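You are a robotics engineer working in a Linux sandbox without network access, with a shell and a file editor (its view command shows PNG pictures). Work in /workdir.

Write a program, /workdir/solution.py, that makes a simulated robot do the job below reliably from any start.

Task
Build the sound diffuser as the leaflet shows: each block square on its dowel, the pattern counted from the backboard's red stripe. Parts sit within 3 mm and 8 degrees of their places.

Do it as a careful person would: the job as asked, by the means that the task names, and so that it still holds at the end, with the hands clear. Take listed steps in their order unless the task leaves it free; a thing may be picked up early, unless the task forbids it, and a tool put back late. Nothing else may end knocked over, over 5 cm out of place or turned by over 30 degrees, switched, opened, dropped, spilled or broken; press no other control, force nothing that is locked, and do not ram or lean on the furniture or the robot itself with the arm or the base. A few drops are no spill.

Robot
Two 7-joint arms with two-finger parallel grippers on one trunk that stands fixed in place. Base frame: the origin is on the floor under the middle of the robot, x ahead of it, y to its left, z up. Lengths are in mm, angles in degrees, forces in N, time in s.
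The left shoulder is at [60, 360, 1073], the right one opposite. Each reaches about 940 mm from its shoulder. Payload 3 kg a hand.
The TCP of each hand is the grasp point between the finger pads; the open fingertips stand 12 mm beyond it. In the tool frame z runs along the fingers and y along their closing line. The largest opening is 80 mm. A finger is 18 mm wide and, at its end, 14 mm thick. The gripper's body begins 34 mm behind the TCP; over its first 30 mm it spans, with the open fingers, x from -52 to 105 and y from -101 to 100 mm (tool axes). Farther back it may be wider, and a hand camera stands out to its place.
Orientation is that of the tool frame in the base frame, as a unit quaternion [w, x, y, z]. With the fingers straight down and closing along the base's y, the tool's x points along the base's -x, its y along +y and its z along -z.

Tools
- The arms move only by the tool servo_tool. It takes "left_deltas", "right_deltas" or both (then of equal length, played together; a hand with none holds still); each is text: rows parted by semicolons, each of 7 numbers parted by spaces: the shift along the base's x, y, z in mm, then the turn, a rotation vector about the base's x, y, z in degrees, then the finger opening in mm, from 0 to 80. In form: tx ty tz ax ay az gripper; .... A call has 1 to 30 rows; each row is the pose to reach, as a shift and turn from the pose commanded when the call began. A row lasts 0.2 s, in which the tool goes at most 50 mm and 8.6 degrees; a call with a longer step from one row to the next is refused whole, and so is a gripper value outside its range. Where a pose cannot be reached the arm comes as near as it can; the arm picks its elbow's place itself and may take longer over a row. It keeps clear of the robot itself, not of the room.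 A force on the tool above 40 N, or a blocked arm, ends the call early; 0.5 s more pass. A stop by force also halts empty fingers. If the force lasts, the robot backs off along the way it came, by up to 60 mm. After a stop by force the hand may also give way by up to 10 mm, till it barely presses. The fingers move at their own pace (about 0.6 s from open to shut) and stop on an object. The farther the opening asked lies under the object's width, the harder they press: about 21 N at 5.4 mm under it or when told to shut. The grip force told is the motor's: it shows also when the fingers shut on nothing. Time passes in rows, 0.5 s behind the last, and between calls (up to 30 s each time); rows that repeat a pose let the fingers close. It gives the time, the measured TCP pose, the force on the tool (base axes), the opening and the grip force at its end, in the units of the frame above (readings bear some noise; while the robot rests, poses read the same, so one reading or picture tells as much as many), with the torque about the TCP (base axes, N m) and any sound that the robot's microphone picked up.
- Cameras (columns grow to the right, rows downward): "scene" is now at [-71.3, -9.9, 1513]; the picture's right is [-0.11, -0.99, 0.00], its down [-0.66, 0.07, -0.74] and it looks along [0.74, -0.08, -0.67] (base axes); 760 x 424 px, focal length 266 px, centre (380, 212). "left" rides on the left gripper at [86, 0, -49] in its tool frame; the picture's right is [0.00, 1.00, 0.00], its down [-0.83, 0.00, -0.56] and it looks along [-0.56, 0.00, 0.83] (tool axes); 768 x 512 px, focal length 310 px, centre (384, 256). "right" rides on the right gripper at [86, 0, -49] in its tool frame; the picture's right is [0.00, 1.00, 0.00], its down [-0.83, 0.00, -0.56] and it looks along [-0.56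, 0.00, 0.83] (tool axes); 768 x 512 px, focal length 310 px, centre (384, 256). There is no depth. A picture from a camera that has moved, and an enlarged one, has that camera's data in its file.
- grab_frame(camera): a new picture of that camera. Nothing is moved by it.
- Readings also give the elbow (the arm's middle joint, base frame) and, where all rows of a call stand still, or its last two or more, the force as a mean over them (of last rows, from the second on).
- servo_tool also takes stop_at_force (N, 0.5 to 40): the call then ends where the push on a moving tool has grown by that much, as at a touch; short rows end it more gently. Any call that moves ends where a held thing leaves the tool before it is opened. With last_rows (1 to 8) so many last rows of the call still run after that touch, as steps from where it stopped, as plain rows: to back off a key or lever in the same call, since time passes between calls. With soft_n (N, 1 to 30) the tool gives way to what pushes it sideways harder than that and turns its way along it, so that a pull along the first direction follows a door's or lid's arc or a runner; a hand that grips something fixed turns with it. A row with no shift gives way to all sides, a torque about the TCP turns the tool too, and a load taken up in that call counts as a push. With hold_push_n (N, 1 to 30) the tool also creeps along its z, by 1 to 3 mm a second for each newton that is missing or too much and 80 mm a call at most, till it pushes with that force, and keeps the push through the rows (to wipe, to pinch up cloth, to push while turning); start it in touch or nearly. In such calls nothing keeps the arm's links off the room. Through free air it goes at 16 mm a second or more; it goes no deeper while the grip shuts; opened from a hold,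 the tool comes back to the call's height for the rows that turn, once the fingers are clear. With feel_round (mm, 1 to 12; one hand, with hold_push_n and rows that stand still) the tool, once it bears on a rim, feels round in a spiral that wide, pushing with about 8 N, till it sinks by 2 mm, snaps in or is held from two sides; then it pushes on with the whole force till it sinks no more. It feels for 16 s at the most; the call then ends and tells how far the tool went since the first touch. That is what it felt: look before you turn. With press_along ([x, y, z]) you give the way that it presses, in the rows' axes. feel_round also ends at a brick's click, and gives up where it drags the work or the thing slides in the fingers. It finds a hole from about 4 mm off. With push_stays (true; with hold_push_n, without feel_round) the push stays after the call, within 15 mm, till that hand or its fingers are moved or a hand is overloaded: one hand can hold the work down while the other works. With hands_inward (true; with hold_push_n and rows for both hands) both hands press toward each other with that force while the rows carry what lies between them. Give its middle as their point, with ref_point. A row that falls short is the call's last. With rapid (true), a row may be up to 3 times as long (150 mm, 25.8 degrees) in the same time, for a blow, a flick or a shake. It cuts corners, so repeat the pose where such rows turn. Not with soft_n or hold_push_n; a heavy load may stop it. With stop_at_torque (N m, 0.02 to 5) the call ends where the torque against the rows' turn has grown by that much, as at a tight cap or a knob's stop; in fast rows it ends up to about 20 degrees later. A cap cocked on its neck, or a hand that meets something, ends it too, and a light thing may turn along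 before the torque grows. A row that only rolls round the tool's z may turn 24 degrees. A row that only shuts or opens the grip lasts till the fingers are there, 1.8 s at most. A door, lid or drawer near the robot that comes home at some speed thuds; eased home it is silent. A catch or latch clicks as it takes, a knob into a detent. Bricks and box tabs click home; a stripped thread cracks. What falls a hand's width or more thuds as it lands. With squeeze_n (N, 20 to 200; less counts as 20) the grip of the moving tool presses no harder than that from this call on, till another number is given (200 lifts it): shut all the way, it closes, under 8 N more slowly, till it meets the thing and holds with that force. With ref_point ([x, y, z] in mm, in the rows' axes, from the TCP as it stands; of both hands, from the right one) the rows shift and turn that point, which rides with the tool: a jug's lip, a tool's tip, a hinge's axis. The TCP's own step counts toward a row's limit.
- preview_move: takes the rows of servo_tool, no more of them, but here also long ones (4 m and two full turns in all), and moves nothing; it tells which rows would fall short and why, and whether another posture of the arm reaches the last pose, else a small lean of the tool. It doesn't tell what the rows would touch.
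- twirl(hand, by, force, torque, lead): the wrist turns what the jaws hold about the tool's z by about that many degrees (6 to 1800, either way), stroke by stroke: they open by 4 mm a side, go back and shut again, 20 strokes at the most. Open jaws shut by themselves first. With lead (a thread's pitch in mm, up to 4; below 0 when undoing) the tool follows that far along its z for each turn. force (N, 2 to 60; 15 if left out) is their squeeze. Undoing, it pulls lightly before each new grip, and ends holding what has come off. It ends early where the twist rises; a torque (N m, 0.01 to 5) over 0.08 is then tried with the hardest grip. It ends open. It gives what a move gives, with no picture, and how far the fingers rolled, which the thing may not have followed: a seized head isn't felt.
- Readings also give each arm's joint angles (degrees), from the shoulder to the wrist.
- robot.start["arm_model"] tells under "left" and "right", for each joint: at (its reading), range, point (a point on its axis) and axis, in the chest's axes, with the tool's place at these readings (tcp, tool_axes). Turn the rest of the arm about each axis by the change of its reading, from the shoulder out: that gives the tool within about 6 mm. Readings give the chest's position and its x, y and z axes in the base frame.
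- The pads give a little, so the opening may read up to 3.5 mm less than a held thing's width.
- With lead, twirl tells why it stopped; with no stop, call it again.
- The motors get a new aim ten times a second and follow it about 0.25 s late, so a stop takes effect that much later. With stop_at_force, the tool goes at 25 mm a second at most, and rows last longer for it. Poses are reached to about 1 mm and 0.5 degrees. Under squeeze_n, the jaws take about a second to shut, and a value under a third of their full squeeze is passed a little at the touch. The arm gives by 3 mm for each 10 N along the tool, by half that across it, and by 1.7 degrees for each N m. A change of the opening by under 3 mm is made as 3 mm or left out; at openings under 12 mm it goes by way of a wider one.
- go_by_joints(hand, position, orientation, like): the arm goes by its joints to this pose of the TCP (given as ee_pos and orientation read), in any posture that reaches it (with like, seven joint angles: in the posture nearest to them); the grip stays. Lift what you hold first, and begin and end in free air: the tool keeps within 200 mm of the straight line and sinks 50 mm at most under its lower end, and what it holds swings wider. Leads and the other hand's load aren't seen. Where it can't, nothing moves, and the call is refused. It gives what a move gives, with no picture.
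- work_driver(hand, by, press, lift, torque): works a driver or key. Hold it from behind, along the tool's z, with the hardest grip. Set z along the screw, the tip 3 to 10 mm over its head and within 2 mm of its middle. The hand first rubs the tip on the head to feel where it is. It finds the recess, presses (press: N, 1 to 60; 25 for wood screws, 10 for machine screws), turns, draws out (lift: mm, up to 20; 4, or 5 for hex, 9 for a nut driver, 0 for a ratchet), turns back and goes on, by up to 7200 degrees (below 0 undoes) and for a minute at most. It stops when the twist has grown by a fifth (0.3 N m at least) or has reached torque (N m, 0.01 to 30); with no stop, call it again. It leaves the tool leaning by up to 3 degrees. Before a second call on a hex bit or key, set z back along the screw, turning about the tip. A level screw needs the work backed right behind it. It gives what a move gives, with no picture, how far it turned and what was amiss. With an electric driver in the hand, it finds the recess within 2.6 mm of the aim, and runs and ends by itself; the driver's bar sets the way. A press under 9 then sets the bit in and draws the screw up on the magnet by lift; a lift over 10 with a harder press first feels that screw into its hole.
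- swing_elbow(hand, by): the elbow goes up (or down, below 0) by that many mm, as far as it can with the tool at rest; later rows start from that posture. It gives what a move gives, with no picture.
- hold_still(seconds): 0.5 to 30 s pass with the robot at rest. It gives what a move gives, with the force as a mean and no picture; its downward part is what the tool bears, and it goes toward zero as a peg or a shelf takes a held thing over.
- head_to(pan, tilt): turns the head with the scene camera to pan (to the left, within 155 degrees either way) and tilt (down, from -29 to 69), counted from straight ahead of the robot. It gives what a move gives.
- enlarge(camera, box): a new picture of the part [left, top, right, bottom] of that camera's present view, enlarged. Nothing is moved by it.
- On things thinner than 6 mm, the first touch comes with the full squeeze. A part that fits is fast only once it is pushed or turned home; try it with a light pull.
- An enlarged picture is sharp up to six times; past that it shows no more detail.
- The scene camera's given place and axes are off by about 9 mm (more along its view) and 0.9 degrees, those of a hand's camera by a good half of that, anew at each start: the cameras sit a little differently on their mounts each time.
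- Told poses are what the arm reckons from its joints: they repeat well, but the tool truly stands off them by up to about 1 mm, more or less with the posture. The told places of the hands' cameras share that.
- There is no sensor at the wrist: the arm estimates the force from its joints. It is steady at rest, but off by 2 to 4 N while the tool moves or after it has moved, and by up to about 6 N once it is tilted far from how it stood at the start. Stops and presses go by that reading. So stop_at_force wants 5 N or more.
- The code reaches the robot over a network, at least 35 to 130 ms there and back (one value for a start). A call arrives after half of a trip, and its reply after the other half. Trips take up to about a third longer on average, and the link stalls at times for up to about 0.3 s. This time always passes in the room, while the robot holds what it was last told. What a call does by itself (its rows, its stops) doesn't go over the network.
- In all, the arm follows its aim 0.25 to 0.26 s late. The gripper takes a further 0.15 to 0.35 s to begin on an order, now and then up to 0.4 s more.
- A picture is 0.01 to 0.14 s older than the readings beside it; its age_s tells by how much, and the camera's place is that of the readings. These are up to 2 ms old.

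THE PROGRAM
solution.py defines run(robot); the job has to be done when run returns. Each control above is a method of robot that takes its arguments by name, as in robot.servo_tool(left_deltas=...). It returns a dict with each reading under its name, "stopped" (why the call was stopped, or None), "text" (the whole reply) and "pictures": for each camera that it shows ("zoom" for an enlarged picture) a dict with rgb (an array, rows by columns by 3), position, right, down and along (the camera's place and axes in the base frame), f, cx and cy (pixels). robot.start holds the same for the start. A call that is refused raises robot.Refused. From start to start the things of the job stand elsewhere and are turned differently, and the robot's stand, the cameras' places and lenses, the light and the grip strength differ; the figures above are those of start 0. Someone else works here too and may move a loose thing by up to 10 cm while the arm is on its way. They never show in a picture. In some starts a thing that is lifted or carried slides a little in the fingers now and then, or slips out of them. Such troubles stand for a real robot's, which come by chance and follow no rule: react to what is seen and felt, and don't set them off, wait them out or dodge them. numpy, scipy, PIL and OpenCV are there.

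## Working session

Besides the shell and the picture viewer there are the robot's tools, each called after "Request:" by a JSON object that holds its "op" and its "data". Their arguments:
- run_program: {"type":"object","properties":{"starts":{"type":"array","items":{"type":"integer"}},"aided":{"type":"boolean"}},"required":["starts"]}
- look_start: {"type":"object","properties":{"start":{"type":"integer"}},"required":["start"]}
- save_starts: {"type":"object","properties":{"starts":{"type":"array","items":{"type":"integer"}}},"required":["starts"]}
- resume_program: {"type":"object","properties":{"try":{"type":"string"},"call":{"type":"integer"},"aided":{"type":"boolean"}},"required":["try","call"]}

Start 0 reads:
clock: 0.0
left_ee_pos: [655.4, 191.6, 1039.4]
left_orientation: [0.0, 0.0, 1.0, 0.0]
left_force: [0.0, 0.0, 0.0]
left_torque: [0.0, 0.0, 0.0]
left_finger_gap: 80.0
left_finger_force: 0.0
left_joint angles: [10.4, 13.7, 5.8, 105.4, -1.6, 61.0, 16.8]
left_elbow: [211.1, 324.0, 1361.1]
right_ee_pos: [499.1, -273.5, 1070.2]
right_orientation: [-0.001, 0.001, 1.0, 0.0]
right_force: [0.0, 0.0, 0.0]
right_torque: [0.0, 0.0, 0.0]
right_finger_gap: 80.0
right_finger_force: 0.1
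right_joint angles: [6.1, -17.1, 4.8, 137.2, 1.6, 59.9, 10.0]
right_elbow: [45.0, -355.1, 1399.1]
chest position: [-0.0, -0.0, 1073.1]
chest axes: [[1.0, -0.0004, 0.0], [0.0004, 1.0, 0.0], [0.0, 0.0, 1.0]]
head pan, tilt: [-6.1, 41.9]
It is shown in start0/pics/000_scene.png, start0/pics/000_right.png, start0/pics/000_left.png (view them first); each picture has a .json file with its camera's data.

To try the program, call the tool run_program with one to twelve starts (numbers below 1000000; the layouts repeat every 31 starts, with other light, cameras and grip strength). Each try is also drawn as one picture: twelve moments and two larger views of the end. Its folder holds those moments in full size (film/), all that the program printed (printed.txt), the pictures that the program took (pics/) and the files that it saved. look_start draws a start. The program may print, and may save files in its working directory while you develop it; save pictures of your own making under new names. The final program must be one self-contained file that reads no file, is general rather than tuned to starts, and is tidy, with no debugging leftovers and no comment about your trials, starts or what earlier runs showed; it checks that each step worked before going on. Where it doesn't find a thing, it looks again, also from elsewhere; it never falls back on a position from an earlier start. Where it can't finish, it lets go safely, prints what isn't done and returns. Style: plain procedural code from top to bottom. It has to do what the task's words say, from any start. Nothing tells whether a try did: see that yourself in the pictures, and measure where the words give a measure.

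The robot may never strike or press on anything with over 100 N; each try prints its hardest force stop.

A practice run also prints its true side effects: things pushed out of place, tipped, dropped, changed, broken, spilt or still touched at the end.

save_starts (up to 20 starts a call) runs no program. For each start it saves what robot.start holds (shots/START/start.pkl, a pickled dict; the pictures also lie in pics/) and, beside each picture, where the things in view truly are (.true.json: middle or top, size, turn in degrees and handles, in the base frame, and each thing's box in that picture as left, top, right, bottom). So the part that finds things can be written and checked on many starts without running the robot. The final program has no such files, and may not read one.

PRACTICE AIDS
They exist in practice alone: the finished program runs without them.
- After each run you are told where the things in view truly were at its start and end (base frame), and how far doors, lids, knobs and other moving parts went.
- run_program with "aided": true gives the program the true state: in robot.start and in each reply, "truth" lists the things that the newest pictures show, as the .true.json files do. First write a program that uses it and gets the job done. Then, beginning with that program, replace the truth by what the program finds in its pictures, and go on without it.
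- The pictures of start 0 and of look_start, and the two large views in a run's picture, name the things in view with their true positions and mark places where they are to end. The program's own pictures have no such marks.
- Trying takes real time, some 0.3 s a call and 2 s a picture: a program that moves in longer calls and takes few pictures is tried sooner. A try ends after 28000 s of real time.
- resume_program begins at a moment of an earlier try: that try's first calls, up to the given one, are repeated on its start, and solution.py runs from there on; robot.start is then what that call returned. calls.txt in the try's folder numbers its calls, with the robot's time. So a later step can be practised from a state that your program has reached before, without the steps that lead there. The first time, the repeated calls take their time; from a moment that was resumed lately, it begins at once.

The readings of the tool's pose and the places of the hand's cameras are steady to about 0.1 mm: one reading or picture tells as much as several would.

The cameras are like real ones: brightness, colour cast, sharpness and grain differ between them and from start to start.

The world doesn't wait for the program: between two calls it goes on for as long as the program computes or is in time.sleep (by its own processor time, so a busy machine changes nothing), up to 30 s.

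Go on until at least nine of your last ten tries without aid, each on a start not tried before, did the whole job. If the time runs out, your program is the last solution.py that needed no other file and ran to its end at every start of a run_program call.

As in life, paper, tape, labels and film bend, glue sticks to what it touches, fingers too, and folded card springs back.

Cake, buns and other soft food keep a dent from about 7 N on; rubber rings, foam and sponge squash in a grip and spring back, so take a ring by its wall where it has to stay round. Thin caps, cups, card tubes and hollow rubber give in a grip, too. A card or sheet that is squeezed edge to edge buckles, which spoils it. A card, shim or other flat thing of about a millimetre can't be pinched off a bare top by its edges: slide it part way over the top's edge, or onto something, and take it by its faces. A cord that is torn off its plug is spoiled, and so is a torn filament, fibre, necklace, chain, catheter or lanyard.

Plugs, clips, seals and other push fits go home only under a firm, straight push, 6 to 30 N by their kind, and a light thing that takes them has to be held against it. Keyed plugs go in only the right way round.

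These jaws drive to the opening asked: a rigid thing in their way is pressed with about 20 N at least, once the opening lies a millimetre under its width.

```bash
cd /workdir; ls -laR . | head -50; cat start0/pics/*.json; nproc; python3 -c "import cv2, scipy, numpy; print(cv2.__version__, scipy.__version__, numpy.__version__)"
```

```text
.:
total 16
drwxr-xr-x  4 agent agent 4096 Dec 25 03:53 .
drwxr-xr-x 22 root  root  4096 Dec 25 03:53 ..
drwxr-xr-x  2 agent agent 4096 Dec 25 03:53 pics
drwxr-xr-x  3 agent agent 4096 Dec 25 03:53 start0

./pics:
total 8
drwxr-xr-x 2 agent agent 4096 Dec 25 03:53 .
drwxr-xr-x 4 agent agent 4096 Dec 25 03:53 ..

./start0:
total 12
drwxr-xr-x 3 agent agent 4096 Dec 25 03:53 .
drwxr-xr-x 4 agent agent 4096 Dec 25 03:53 ..
drwxr-xr-x 2 agent agent 4096 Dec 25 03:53 pics

./start0/pics:
total 1640
drwxr-xr-x 2 agent agent   4096 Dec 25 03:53 .
drwxr-xr-x 3 agent agent   4096 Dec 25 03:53 ..
-rw-r--r-- 1 agent agent    195 Jan  1  1970 000_left.json
-rw-r--r-- 1 agent agent 620972 Jan  1  1970 000_left.png
-rw-r--r-- 1 agent agent    194 Jan  1  1970 000_right.json
-rw-r--r-- 1 agent agent 525273 Jan  1  1970 000_right.png
-rw-r--r-- 1 agent agent    196 Jan  1  1970 000_scene.json
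-rw-r--r-- 1 agent agent 505184 Jan  1  1970 000_scene.png
{"position": [569.2, 191.7, 1088.7], "right": [-0.0002, 1.0, -0.0002], "down": [0.8276, 0.0003, 0.5613], "along": [0.5613, -0.0001, -0.8276], "f": 309.9, "cx": 384.0, "cy": 256.0, "age_s": 0.034}{"position": [412.3, -272.9, 1119.1], "right": [0.001, 1.0, -0.0003], "down": [0.8281, -0.0006, 0.5606], "along": [0.5606, -0.0008, -0.8281], "f": 309.9, "cx": 384.0, "cy": 256.0, "age_s": 0.04}{"position": [-71.3, -9.9, 1513.0], "right": [-0.1063, -0.9943, 0.0], "down": [-0.6635, 0.0709, -0.7448], "along": [0.7406, -0.0792, -0.6673], "f": 266.1, "cx": 380.0, "cy": 212.0, "age_s": 0.044}2
4.12.0 1.16.1 2.3.5
```

View /workdir/start0/pics/000_scene.png

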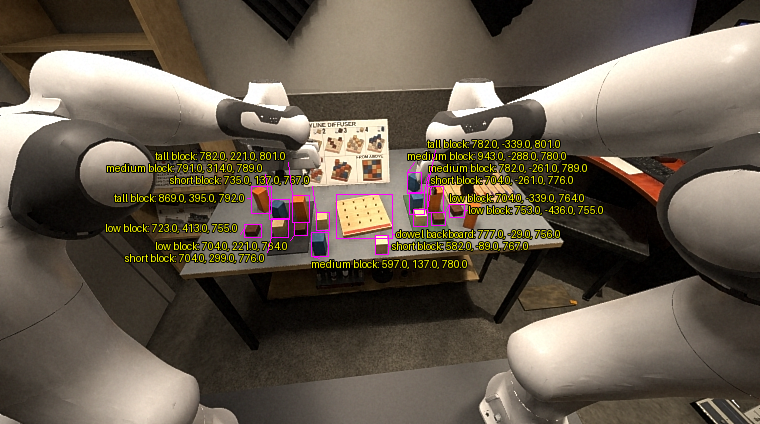

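View /workdir/start0/pics/000_right.png

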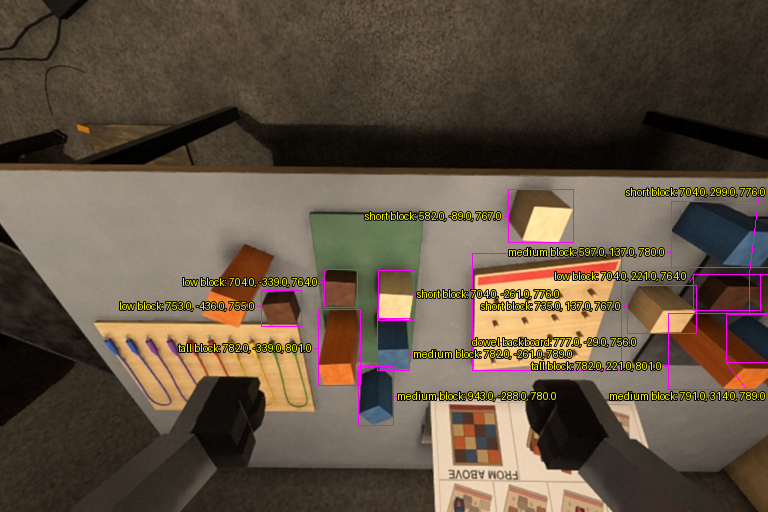

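View /workdir/start0/pics/000_left.png

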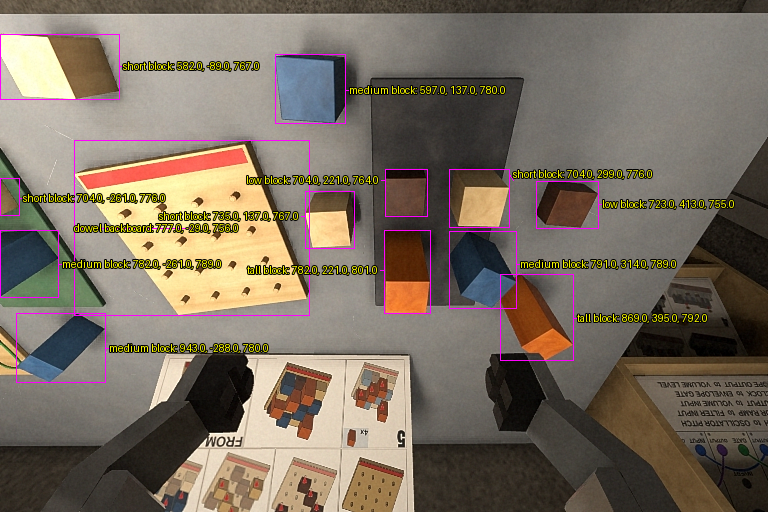

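Request:
{"op": "save_starts", "data": {"starts": [0,1,2,3,4,5,6,7,8,9,10,11,12,13,14,15,16,17,18,19]}}

```text
shots/0: start.pkl, pics/000_scene.true.json, pics/000_right.true.json, pics/000_left.true.json
shots/1: start.pkl, pics/000_scene.true.json, pics/000_right.true.json, pics/000_left.true.json
shots/2: start.pkl, pics/000_scene.true.json, pics/000_right.true.json, pics/000_left.true.json
shots/3: start.pkl, pics/000_scene.true.json, pics/000_right.true.json, pics/000_left.true.json
shots/4: start.pkl, pics/000_scene.true.json, pics/000_right.true.json, pics/000_left.true.json
shots/5: start.pkl, pics/000_scene.true.json, pics/000_right.true.json, pics/000_left.true.json
shots/6: start.pkl, pics/000_scene.true.json, pics/000_right.true.json, pics/000_left.true.json
shots/7: start.pkl, pics/000_scene.true.json, pics/000_right.true.json, pics/000_left.true.json
shots/8: start.pkl, pics/000_scene.true.json, pics/000_right.true.json, pics/000_left.true.json
shots/9: start.pkl, pics/000_scene.true.json, pics/000_right.true.json, pics/000_left.true.json
shots/10: start.pkl, pics/000_scene.true.json, pics/000_right.true.json, pics/000_left.true.json
shots/11: start.pkl, pics/000_scene.true.json, pics/000_right.true.json, pics/000_left.true.json
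shots/12: start.pkl, pics/000_scene.true.json, pics/000_right.true.json, pics/000_left.true.json
shots/13: start.pkl, pics/000_scene.true.json, pics/000_right.true.json, pics/000_left.true.json
shots/14: start.pkl, pics/000_scene.true.json, pics/000_right.true.json, pics/000_left.true.json
shots/15: start.pkl, pics/000_scene.true.json, pics/000_right.true.json, pics/000_left.true.json
shots/16: start.pkl, pics/000_scene.true.json, pics/000_right.true.json, pics/000_left.true.json
shots/17: start.pkl, pics/000_scene.true.json, pics/000_right.true.json, pics/000_left.true.json
shots/18: start.pkl, pics/000_scene.true.json, pics/000_right.true.json, pics/000_left.true.json
shots/19: start.pkl, pics/000_scene.true.json, pics/000_right.true.json, pics/000_left.true.json
```

Request:
{"op": "look_start", "data": {"start": 1}}

```text
clock: 0.0
left_ee_pos: [637.9, 270.8, 1067.2]
left_orientation: [-0.001, 0.001, 1.0, 0.0]
left_force: [0.0, 0.0, 0.0]
left_torque: [0.0, 0.0, 0.0]
left_finger_gap: 80.0
left_finger_force: 0.1
left_joint angles: [4.7, 6.5, 4.2, 110.9, -0.5, 62.7, 9.1]
left_elbow: [176.9, 344.0, 1377.9]
right_ee_pos: [599.3, -259.2, 996.0]
right_orientation: [0.0, 0.0, 1.0, 0.0]
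right_force: [0.0, 0.0, 0.0]
right_torque: [0.0, 0.0, 0.0]
right_finger_gap: 80.0
right_finger_force: 0.0
right_joint angles: [5.9, 5.1, 4.7, 123.8, -0.5, 51.1, 11.0]
right_elbow: [169.2, -341.9, 1380.2]
chest position: [0.0, -0.1, 1073.1]
chest axes: [[1.0, -0.0004, 0.0], [0.0004, 1.0, 0.0], [0.0, 0.0, 1.0]]
head pan, tilt: [-4.4, 44.0]
pictures: runs/002_start1/pics/000_scene.png, runs/002_start1/pics/000_right.png, runs/002_start1/pics/000_left.png
```

Request:
{"op": "save_starts", "data": {"starts": [20,21,22,23,24,25,26,27,28,29,30,31,32,33,62,63]}}

```text
shots/20: start.pkl, pics/000_scene.true.json, pics/000_right.true.json, pics/000_left.true.json
shots/21: start.pkl, pics/000_scene.true.json, pics/000_right.true.json, pics/000_left.true.json
shots/22: start.pkl, pics/000_scene.true.json, pics/000_right.true.json, pics/000_left.true.json
shots/23: start.pkl, pics/000_scene.true.json, pics/000_right.true.json, pics/000_left.true.json
shots/24: start.pkl, pics/000_scene.true.json, pics/000_right.true.json, pics/000_left.true.json
shots/25: start.pkl, pics/000_scene.true.json, pics/000_right.true.json, pics/000_left.true.json
shots/26: start.pkl, pics/000_scene.true.json, pics/000_right.true.json, pics/000_left.true.json
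shots/27: start.pkl, pics/000_scene.true.json, pics/000_right.true.json, pics/000_left.true.json
shots/28: start.pkl, pics/000_scene.true.json, pics/000_right.true.json, pics/000_left.true.json
shots/29: start.pkl, pics/000_scene.true.json, pics/000_right.true.json, pics/000_left.true.json
shots/30: start.pkl, pics/000_scene.true.json, pics/000_right.true.json, pics/000_left.true.json
shots/31: start.pkl, pics/000_scene.true.json, pics/000_right.true.json, pics/000_left.true.json
shots/32: start.pkl, pics/000_scene.true.json, pics/000_right.true.json, pics/000_left.true.json
shots/33: start.pkl, pics/000_scene.true.json, pics/000_right.true.json, pics/000_left.true.json
shots/62: start.pkl, pics/000_scene.true.json, pics/000_right.true.json, pics/000_left.true.json
shots/63: start.pkl, pics/000_scene.true.json, pics/000_right.true.json, pics/000_left.true.json
```

```bash
cd /workdir; ls shots/0 shots/0/pics; cat shots/0/pics/000_scene.true.json; echo; python3 -c "
import pickle
s=pickle.load(open('shots/0/start.pkl','rb'))
for k,v in s.items():
    if k=='pictures':
        for c,p in v.items(): print(c,{a:(b.shape if a=='rgb' else b) for a,b in p.items()})
    else: print(k,':',v)
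"
```

```text
shots/0:
pics
start.pkl

shots/0/pics:
000_left.json
000_left.png
000_left.true.json
000_right.json
000_right.png
000_right.true.json
000_scene.json
000_scene.png
000_scene.true.json
{"time_s": 0.0, "things": [{"name": "dowel backboard", "centre": [777.0, -29.0, 756.0], "size": [200.0, 220.0, 32.0], "yaw": -81.0, "tilt": 0, "foot_top_z": [740.0, 772.0], "box": [336, 194, 392, 238]}, {"name": "low block", "centre": [723.0, 413.0, 755.0], "size": [44.0, 44.0, 30.0], "yaw": -5.0, "tilt": 0, "foot_top_z": [740.0, 770.0], "box": [244, 224, 261, 237]}, {"name": "low block", "centre": [704.0, 221.0, 764.0], "size": [44.0, 44.0, 30.0], "yaw": -90.0, "tilt": 0, "foot_top_z": [749.0, 779.0], "box": [294, 222, 307, 235]}, {"name": "low block", "centre": [753.0, -436.0, 755.0], "size": [44.0, 44.0, 30.0], "yaw": 6.0, "tilt": 0, "foot_top_z": [740.0, 770.0], "box": [449, 204, 464, 217]}, {"name": "low block", "centre": [704.0, -339.0, 764.0], "size": [44.0, 44.0, 30.0], "yaw": -94.0, "tilt": 0, "foot_top_z": [749.0, 779.0], "box": [431, 212, 445, 225]}, {"name": "short block", "centre": [735.0, 137.0, 767.0], "size": [44.0, 44.0, 55.0], "yaw": -177.0, "tilt": 0, "foot_top_z": [740.0, 795.0], "box": [316, 212, 329, 230]}, {"name": "short block", "centre": [704.0, 299.0, 776.0], "size": [44.0, 44.0, 55.0], "yaw": -91.0, "tilt": 0, "foot_top_z": [749.0, 804.0], "box": [271, 218, 288, 237]}, {"name": "short block", "centre": [582.0, -89.0, 767.0], "size": [44.0, 44.0, 55.0], "yaw": 87.0, "tilt": 0, "foot_top_z": [740.0, 795.0], "box": [375, 235, 388, 254]}, {"name": "short block", "centre": [704.0, -261.0, 776.0], "size": [44.0, 44.0, 55.0], "yaw": -93.0, "tilt": 0, "foot_top_z": [749.0, 804.0], "box": [413, 209, 427, 226]}, {"name": "medium block", "centre": [791.0, 314.0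, 789.0], "size": [44.0, 44.0, 80.0], "yaw": 63.0, "tilt": 0, "foot_top_z": [749.0, 829.0], "box": [269, 199, 289, 219]}, {"name": "medium block", "centre": [597.0, 137.0, 780.0], "size": [44.0, 44.0, 80.0], "yaw": 86.0, "tilt": 0, "foot_top_z": [740.0, 820.0], "box": [311, 232, 328, 256]}, {"name": "medium block", "centre": [782.0, -261.0, 789.0], "size": [44.0, 44.0, 80.0], "yaw": -86.0, "tilt": 0, "foot_top_z": [749.0, 829.0], "box": [409, 192, 424, 214]}, {"name": "medium block", "centre": [943.0, -288.0, 780.0], "size": [44.0, 44.0, 80.0], "yaw": 36.0, "tilt": 0, "foot_top_z": [740.0, 820.0], "box": [407, 172, 421, 193]}, {"name": "tall block", "centre": [782.0, 221.0, 801.0], "size": [44.0, 44.0, 105.0], "yaw": -91.0, "tilt": 0, "foot_top_z": [749.0, 854.0], "box": [292, 195, 309, 222]}, {"name": "tall block", "centre": [869.0, 395.0, 792.0], "size": [44.0, 44.0, 105.0], "yaw": 49.0, "tilt": 0, "foot_top_z": [740.0, 845.0], "box": [251, 186, 271, 213]}, {"name": "tall block", "centre": [782.0, -339.0, 801.0], "size": [44.0, 44.0, 105.0], "yaw": -85.0, "tilt": 0, "foot_top_z": [749.0, 854.0], "box": [427, 186, 443, 212]}]}
stopped : None
text : clock: 0.0
left_ee_pos: [655.4, 191.6, 1039.4]
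left_orientation: [0.0, 0.0, 1.0, 0.0]
left_force: [0.0, 0.0, 0.0]
left_torque: [0.0, 0.0, 0.0]
left_finger_gap: 80.0
left_finger_force: 0.0
left_joint angles: [10.4, 13.7, 5.8, 105.4, -1.6, 61.0, 16.8]
left_elbow: [211.1, 324.0, 1361.1]
right_ee_pos: [499.1, -273.5, 1070.2]
right_orientation: [-0.001, 0.001, 1.0, 0.0]
right_force: [0.0, 0.0, 0.0]
right_torque: [0.0, 0.0, 0.0]
right_finger_gap: 80.0
right_finger_force: 0.1
right_joint angles: [6.1, -17.1, 4.8, 137.2, 1.6, 59.9, 10.0]
right_elbow: [45.0, -355.1, 1399.1]
chest position: [-0.0, -0.0, 1073.1]
chest axes: [[1.0, -0.0004, 0.0], [0.0004, 1.0, 0.0], [0.0, 0.0, 1.0]]
head pan, tilt: [-6.1, 41.9]
clock : 0.0
left_ee_pos : [655.4, 191.6, 1039.4]
left_orientation : [0.0, 0.0, 1.0, 0.0]
left_force : [0.0, 0.0, 0.0]
left_torque : [0.0, 0.0, 0.0]
left_finger_gap : 80.0
left_finger_force : 0.0
left_joint angles : [10.4, 13.7, 5.8, 105.4, -1.6, 61.0, 16.8]
left_elbow : [211.1, 324.0, 1361.1]
right_ee_pos : [499.1, -273.5, 1070.2]
right_orientation : [-0.001, 0.001, 1.0, 0.0]
right_force : [0.0, 0.0, 0.0]
right_torque : [0.0, 0.0, 0.0]
right_finger_gap : 80.0
right_finger_force : 0.1
right_joint angles : [6.1, -17.1, 4.8, 137.2, 1.6, 59.9, 10.0]
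right_elbow : [45.0, -355.1, 1399.1]
chest position : [-0.0, -0.0, 1073.1]
chest axes : [[1.0, -0.0004, 0.0], [0.0004, 1.0, 0.0], [0.0, 0.0, 1.0]]
head pan, tilt : [-6.1, 41.9]
scene {'position': array([ -71.3,   -9.9, 1513. ]), 'right': array([-0.1063, -0.9943,  0.    ]), 'down': array([-0.6635,  0.0709, -0.7448]), 'along': array([ 0.7406, -0.0792, -0.6673]), 'f': 266.1, 'cx': 380.0, 'cy': 212.0, 'age_s': 0.044, 'rgb': (424, 760, 3)}
right {'position': array([ 412.3, -272.9, 1119.1]), 'right': array([ 1.e-03,  1.e+00, -3.e-04]), 'down': array([ 8.281e-01, -6.000e-04,  5.606e-01]), 'along': array([ 5.606e-01, -8.000e-04, -8.281e-01]), 'f': 309.9, 'cx': 384.0, 'cy': 256.0, 'age_s': 0.04, 'rgb': (512, 768, 3)}
left {'position': array([ 569.2,  191.7, 1088.7]), 'right': array([-2.e-04,  1.e+00, -2.e-04]), 'down': array([8.276e-01, 3.000e-04, 5.613e-01]), 'along': array([ 5.613e-01, -1.000e-04, -8.276e-01]), 'f': 309.9, 'cx': 384.0, 'cy': 256.0, 'age_s': 0.034, 'rgb': (512, 768, 3)}
arm_model : {'left': {'at': [10.36, 13.71, 5.85, 105.4, -1.57, 60.98, 16.8], 'range': [[-164.0, 164.0], [-99.0, 99.0], [-164.0, 164.0], [6.0, 174.0], [-164.0, 164.0], [-33.0, 179.0], [-209.0, 119.0]], 'point': [[60.0, 360.0, 0.0], [60.0, 360.0, 0.0], [133.7, 346.5, 307.0], [210.6, 323.9, 287.6], [571.0, 217.5, 173.4], [571.0, 217.5, 173.4], [655.2, 192.0, 66.4]], 'axis': [[0.0, 0.0, -1.0], [0.1798, 0.9837, 0.0], [-0.2331, 0.0426, -0.9715], [0.2762, 0.9608, -0.0241], [-0.8371, 0.2528, 0.4852], [0.289, 0.9573, -0.0002], [0.0001, 0.0002, 1.0]], 'slides': [False, False, False, False, False, False, False], 'tcp': [655.2, 192.0, -33.6], 'tool_axes': [[-1.0, -0.0001, 0.0001], [0.0, 1.0, -0.0002], [-0.0001, -0.0002, -1.0]]}, 'right': {'at': [6.09, -17.08, 4.83, 137.23, 1.64, 59.87, 9.95], 'range': [[-164.0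, 164.0], [-99.0, 99.0], [-164.0, 164.0], [6.0, 174.0], [-164.0, 164.0], [-33.0, 179.0], [-209.0, 119.0]], 'point': [[60.0, -360.0, 0.0], [60.0, -360.0, 0.0], [-32.3, -369.9, 302.1], [45.1, -354.6, 326.2], [412.5, -288.2, 204.4], [412.5, -288.2, 204.4], [499.1, -273.1, 97.3]], 'axis': [[0.0, 0.0, 1.0], [-0.1061, 0.9944, 0.0], [-0.292, -0.0312, 0.9559], [-0.1858, 0.9823, -0.0247], [0.8515, 0.1484, -0.5029], [-0.1717, 0.9852, 0.0], [-0.0011, -0.0002, -1.0]], 'slides': [False, False, False, False, False, False, False], 'tcp': [499.0, -273.1, -2.7], 'tool_axes': [[-1.0, 0.0011, 0.0011], [0.0011, 1.0, -0.0002], [-0.0011, -0.0002, -1.0]]}}
```

View /workdir/runs/002_start1/pics/000_scene.png

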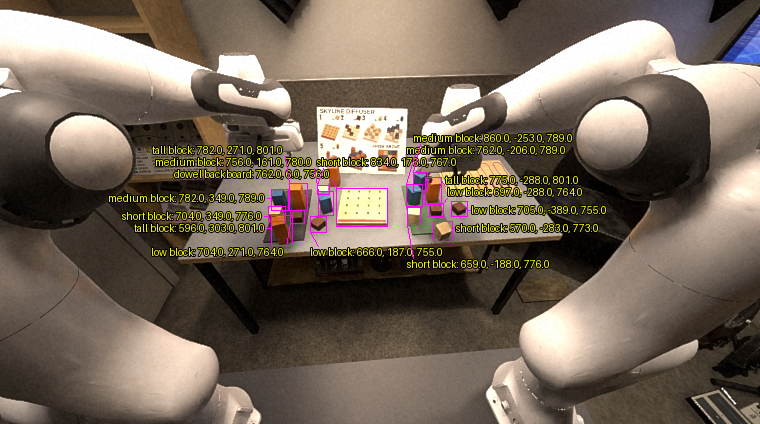

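View /workdir/runs/002_start1/pics/000_left.png

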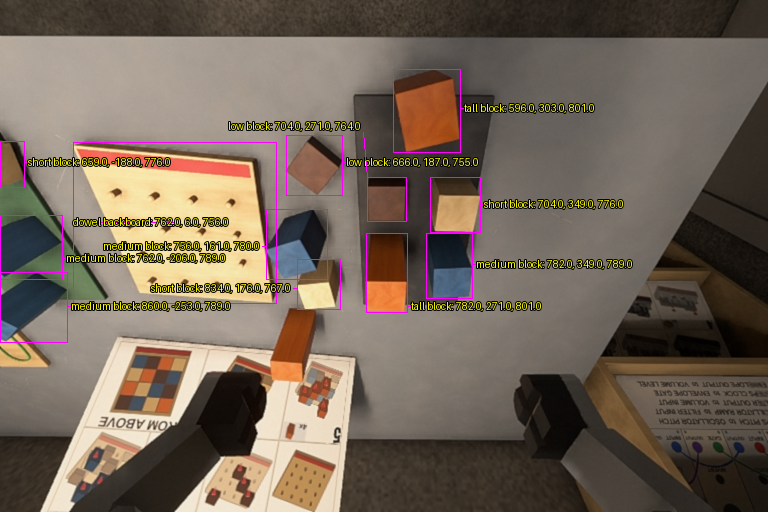

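```bash
cd /workdir; cat > stats.py <<'E'
import json,pickle,glob,numpy as np
for s in list(range(34))+[62,63]:
    T={}
    for c in ['scene','left','right']:
        for t in json.load(open(f'shots/{s}/pics/000_{c}.true.json'))['things']:
            T[(t['name'],tuple(t['centre']))]=t
    T=list(T.values())
    st=pickle.load(open(f'shots/{s}/start.pkl','rb'))
    b=[t for t in T if 'backboard' in t['name']]
    bl=[t for t in T if 'block' in t['name']]
    oth=[t['name'] for t in T if 'block' not in t['name'] and 'backboard' not in t['name']]
    C=np.array([t['centre'] for t in bl])
    D=np.linalg.norm(C[:,None,:2]-C[None,:,:2],axis=2)+np.eye(len(C))*1e3
    print(s,b[0]['centre'],b[0]['size'],b[0]['yaw'],len(bl),'x',C[:,0].min(),C[:,0].max(),'y',C[:,1].min(),C[:,1].max(),'dmin',D.min().round(),'feet',sorted(set(t['foot_top_z'][0] for t in bl)),'tilt',max(t['tilt'] for t in bl),sorted(set(tuple(t['size']) for t in bl)) if s<2 else len(set(tuple(t['size']) for t in bl)),[sum(k in t['name'] for t in bl) for k in ['low','short','medium','tall']],oth,st['chest position'],st['pictures']['left']['f'],st['pictures']['scene']['f'])
E
python3 stats.py
python3 - <<'E'
import cv2,numpy as np
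for k in range(2):
    ims=[]
    for s in range(16*k,16*k+16):
        im=cv2.imread(f'/workdir/shots/{s}/pics/000_scene.png')[80:300,180:580]
        im=cv2.resize(im,None,fx=1.25,fy=1.25,interpolation=cv2.INTER_CUBIC)
        cv2.putText(im,str(s),(5,20),0,0.7,(0,255,0),2)
        ims.append(im)
    cv2.imwrite(f'/workdir/pics/sheet{k}.png',np.vstack([np.hstack(ims[i*4:i*4+4]) for i in range(4)]))
E
```

```text
0 [777.0, -29.0, 756.0] [200.0, 220.0, 32.0] -81.0 15 x 582.0 943.0 y -436.0 413.0 dmin 78.0 feet [740.0, 749.0] tilt 0 [(44.0, 44.0, 30.0), (44.0, 44.0, 55.0), (44.0, 44.0, 80.0), (44.0, 44.0, 105.0)] [4, 4, 4, 3] [] [-0.0, -0.0, 1073.1] 309.9 266.1
1 [762.0, 6.0, 756.0] [200.0, 220.0, 32.0] -95.0 15 x 570.0 860.0 y -389.0 349.0 dmin 78.0 feet [740.0, 749.0] tilt 14 [(44.0, 44.0, 30.0), (44.0, 44.0, 55.0), (44.0, 44.0, 80.0), (44.0, 44.0, 105.0)] [4, 4, 4, 3] [] [0.0, -0.1, 1073.1] 309.9 265.4
2 [768.0, 126.0, 756.0] [200.0, 220.0, 32.0] -22.0 15 x 579.0 934.0 y -244.0 542.0 dmin 60.0 feet [740.0, 749.0] tilt 0 4 [4, 4, 4, 3] [] [-0.2, 0.0, 1073.0] 309.9 335.4
3 [743.0, -20.0, 756.0] [200.0, 220.0, 32.0] -90.0 15 x 625.0 948.0 y -447.0 322.0 dmin 60.0 feet [740.0, 749.0] tilt 0 4 [4, 4, 4, 3] [] [0.1, 0.1, 1073.0] 309.9 294.5
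4 [743.0, -20.0, 756.0] [200.0, 220.0, 32.0] -90.0 15 x 594.0 941.0 y -390.0 412.0 dmin 68.0 feet [740.0, 749.0] tilt 90 4 [4, 4, 4, 3] [] [-0.2, 0.0, 1072.9] 309.9 289.3
5 [748.0, -31.0, 756.0] [200.0, 220.0, 32.0] -91.0 15 x 581.0 922.0 y -435.0 438.0 dmin 70.0 feet [740.0, 749.0] tilt 0 4 [4, 4, 4, 3] [] [-0.2, 0.1, 1073.1] 309.9 323.1
6 [743.0, -70.0, 756.0] [200.0, 220.0, 32.0] -90.0 15 x 596.0 931.0 y -530.0 407.0 dmin 74.0 feet [740.0, 749.0] tilt 0 4 [4, 4, 4, 3] [] [0.2, 0.0, 1073.0] 309.9 281.4
7 [765.0, 78.0, 756.0] [200.0, 220.0, 32.0] 167.0 15 x 581.0 934.0 y -431.0 479.0 dmin 62.0 feet [740.0, 749.0] tilt 0 4 [4, 4, 4, 3] [] [-0.0, 0.1, 1072.9] 309.9 349.1
8 [761.0, 21.0, 756.0] [200.0, 220.0, 32.0] -82.0 15 x 598.0 942.0 y -379.0 349.0 dmin 68.0 feet [740.0, 749.0] tilt 0 4 [4, 4, 4, 3] [] [0.1, 0.1, 1073.1] 309.9 346.0
9 [762.0, 34.0, 756.0] [200.0, 220.0, 32.0] -90.0 15 x 597.0 857.0 y -378.0 482.0 dmin 61.0 feet [740.0, 749.0] tilt 0 4 [4, 4, 4, 3] [] [0.1, -0.0, 1073.0] 309.9 296.9
10 [779.0, 58.0, 756.0] [200.0, 220.0, 32.0] -97.0 15 x 598.0 950.0 y -388.0 466.0 dmin 78.0 feet [740.0, 749.0] tilt 90 4 [4, 4, 4, 3] [] [-0.1, 0.0, 1072.9] 309.9 311.1
11 [776.0, -3.0, 756.0] [200.0, 220.0, 32.0] 38.0 15 x 590.0 950.0 y -381.0 469.0 dmin 67.0 feet [740.0, 749.0] tilt 0 4 [4, 4, 3, 4] [] [0.1, -0.1, 1072.9] 309.9 337.3
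12 [790.0, 23.0, 756.0] [200.0, 220.0, 32.0] -85.0 15 x 574.0 860.0 y -498.0 509.0 dmin 69.0 feet [740.0, 749.0] tilt 69 4 [4, 4, 4, 3] [] [-0.1, -0.1, 1073.1] 309.9 322.4
13 [790.0, 79.0, 756.0] [200.0, 220.0, 32.0] 61.0 15 x 599.0 936.0 y -317.0 465.0 dmin 71.0 feet [740.0, 749.0] tilt 0 4 [4, 4, 4, 3] [] [-0.1, -0.2, 1073.0] 309.9 308.2
14 [753.0, 25.0, 756.0] [200.0, 220.0, 32.0] -92.0 15 x 590.0 946.0 y -323.0 368.0 dmin 64.0 feet [740.0, 749.0] tilt 0 4 [4, 4, 4, 3] [] [0.1, 0.2, 1073.1] 309.9 264.9
15 [759.0, 12.0, 756.0] [200.0, 220.0, 32.0] -156.0 15 x 584.0 951.0 y -282.0 381.0 dmin 66.0 feet [740.0, 749.0] tilt 14 4 [4, 4, 4, 3] [] [-0.0, -0.4, 1073.0] 309.9 323.8
16 [743.0, 30.0, 756.0] [200.0, 220.0, 32.0] -90.0 15 x 588.0 934.0 y -371.0 484.0 dmin 69.0 feet [740.0, 749.0] tilt 79 4 [4, 4, 4, 3] [] [0.0, 0.0, 1072.9] 309.9 283.3
17 [785.0, 6.0, 756.0] [200.0, 220.0, 32.0] -31.0 15 x 582.0 949.0 y -371.0 493.0 dmin 72.0 feet [740.0, 749.0] tilt 0 4 [4, 4, 4, 3] [] [0.1, -0.0, 1073.1] 309.9 281.7
18 [743.0, 30.0, 756.0] [200.0, 220.0, 32.0] -90.0 15 x 568.0 933.0 y -385.0 448.0 dmin 78.0 feet [740.0, 749.0] tilt 90 4 [4, 4, 4, 3] [] [0.1, 0.0, 1073.1] 309.9 253.9
19 [743.0, 30.0, 756.0] [200.0, 220.0, 32.0] -90.0 15 x 589.0 910.0 y -476.0 438.0 dmin 78.0 feet [740.0, 749.0] tilt 90 4 [4, 4, 4, 3] [] [0.0, -0.0, 1073.0] 309.9 287.7
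20 [743.0, -20.0, 756.0] [200.0, 220.0, 32.0] -90.0 15 x 594.0 917.0 y -457.0 397.0 dmin 64.0 feet [740.0, 749.0] tilt 0 4 [4, 4, 4, 3] [] [-0.1, 0.2, 1072.9] 309.9 329.2
21 [780.0, -43.0, 756.0] [200.0, 220.0, 32.0] -92.0 15 x 615.0 868.0 y -486.0 380.0 dmin 71.0 feet [740.0, 749.0] tilt 0 4 [4, 4, 4, 3] [] [-0.1, 0.1, 1073.1] 309.9 262.8
22 [748.0, 78.0, 756.0] [200.0, 220.0, 32.0] -164.0 15 x 617.0 944.0 y -394.0 460.0 dmin 63.0 feet [740.0, 749.0] tilt 0 4 [4, 4, 4, 3] [] [0.0, -0.1, 1073.0] 309.9 337.2
23 [785.0, 168.0, 756.0] [200.0, 220.0, 32.0] 96.0 15 x 596.0 828.0 y -280.0 587.0 dmin 76.0 feet [740.0, 749.0] tilt 0 4 [4, 4, 4, 3] [] [0.1, -0.0, 1073.0] 309.9 317.7
24 [759.0, 17.0, 756.0] [200.0, 220.0, 32.0] -96.0 15 x 567.0 944.0 y -437.0 376.0 dmin 78.0 feet [740.0, 749.0] tilt 12 4 [4, 4, 4, 3] [] [-0.1, 0.1, 1073.0] 309.9 268.7
25 [769.0, -66.0, 756.0] [200.0, 220.0, 32.0] -86.0 15 x 599.0 904.0 y -493.0 349.0 dmin 69.0 feet [740.0, 749.0, 752.0] tilt 90 4 [4, 4, 4, 3] [] [0.1, -0.1, 1072.9] 309.9 301.8
26 [764.0, 32.0, 756.0] [200.0, 220.0, 32.0] 1.0 15 x 580.0 918.0 y -439.0 391.0 dmin 66.0 feet [740.0, 749.0] tilt 20 4 [4, 4, 4, 3] [] [0.1, -0.2, 1073.1] 309.9 266.5
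27 [753.0, 85.0, 756.0] [200.0, 220.0, 32.0] -111.0 15 x 639.0 945.0 y -354.0 563.0 dmin 63.0 feet [740.0, 749.0] tilt 0 4 [4, 4, 4, 3] [] [0.1, -0.1, 1072.9] 309.9 253.6
28 [758.0, 48.0, 756.0] [200.0, 220.0, 32.0] -86.0 15 x 595.0 944.0 y -289.0 357.0 dmin 67.0 feet [740.0, 749.0] tilt 0 4 [4, 4, 4, 3] [] [0.0, 0.0, 1072.9] 309.9 264.8
29 [769.0, 58.0, 756.0] [200.0, 220.0, 32.0] 7.0 15 x 587.0 922.0 y -305.0 369.0 dmin 66.0 feet [740.0, 749.0] tilt 17 4 [4, 4, 4, 3] [] [0.1, 0.2, 1072.9] 309.9 255.3
30 [743.0, -15.0, 756.0] [200.0, 220.0, 32.0] -82.0 15 x 568.0 945.0 y -407.0 432.0 dmin 66.0 feet [740.0, 749.0] tilt 90 4 [4, 4, 4, 3] [] [-0.1, -0.1, 1073.0] 309.9 316.2
31 [777.0, -29.0, 756.0] [200.0, 220.0, 32.0] -81.0 15 x 582.0 943.0 y -436.0 413.0 dmin 78.0 feet [740.0, 749.0] tilt 0 4 [4, 4, 4, 3] [] [0.0, 0.1, 1073.1] 309.9 317.8
32 [762.0, 6.0, 756.0] [200.0, 220.0, 32.0] -95.0 15 x 570.0 860.0 y -389.0 349.0 dmin 78.0 feet [740.0, 749.0] tilt 14 4 [4, 4, 4, 3] [] [-0.1, -0.1, 1072.9] 309.9 326.2
33 [768.0, 126.0, 756.0] [200.0, 220.0, 32.0] -22.0 15 x 579.0 934.0 y -244.0 542.0 dmin 60.0 feet [740.0, 749.0] tilt 0 4 [4, 4, 4, 3] [] [0.1, -0.1, 1072.8] 309.9 334.2
62 [777.0, -29.0, 756.0] [200.0, 220.0, 32.0] -81.0 15 x 582.0 944.0 y -436.0 413.0 dmin 78.0 feet [740.0, 749.0] tilt 0 4 [4, 4, 4, 3] [] [-0.1, -0.1, 1073.1] 309.9 260.7
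63 [762.0, 6.0, 756.0] [200.0, 220.0, 32.0] -95.0 15 x 570.0 860.0 y -389.0 349.0 dmin 78.0 feet [740.0, 749.0] tilt 14 4 [4, 4, 4, 3] [] [-0.2, 0.2, 1073.0] 309.9 345.3
```

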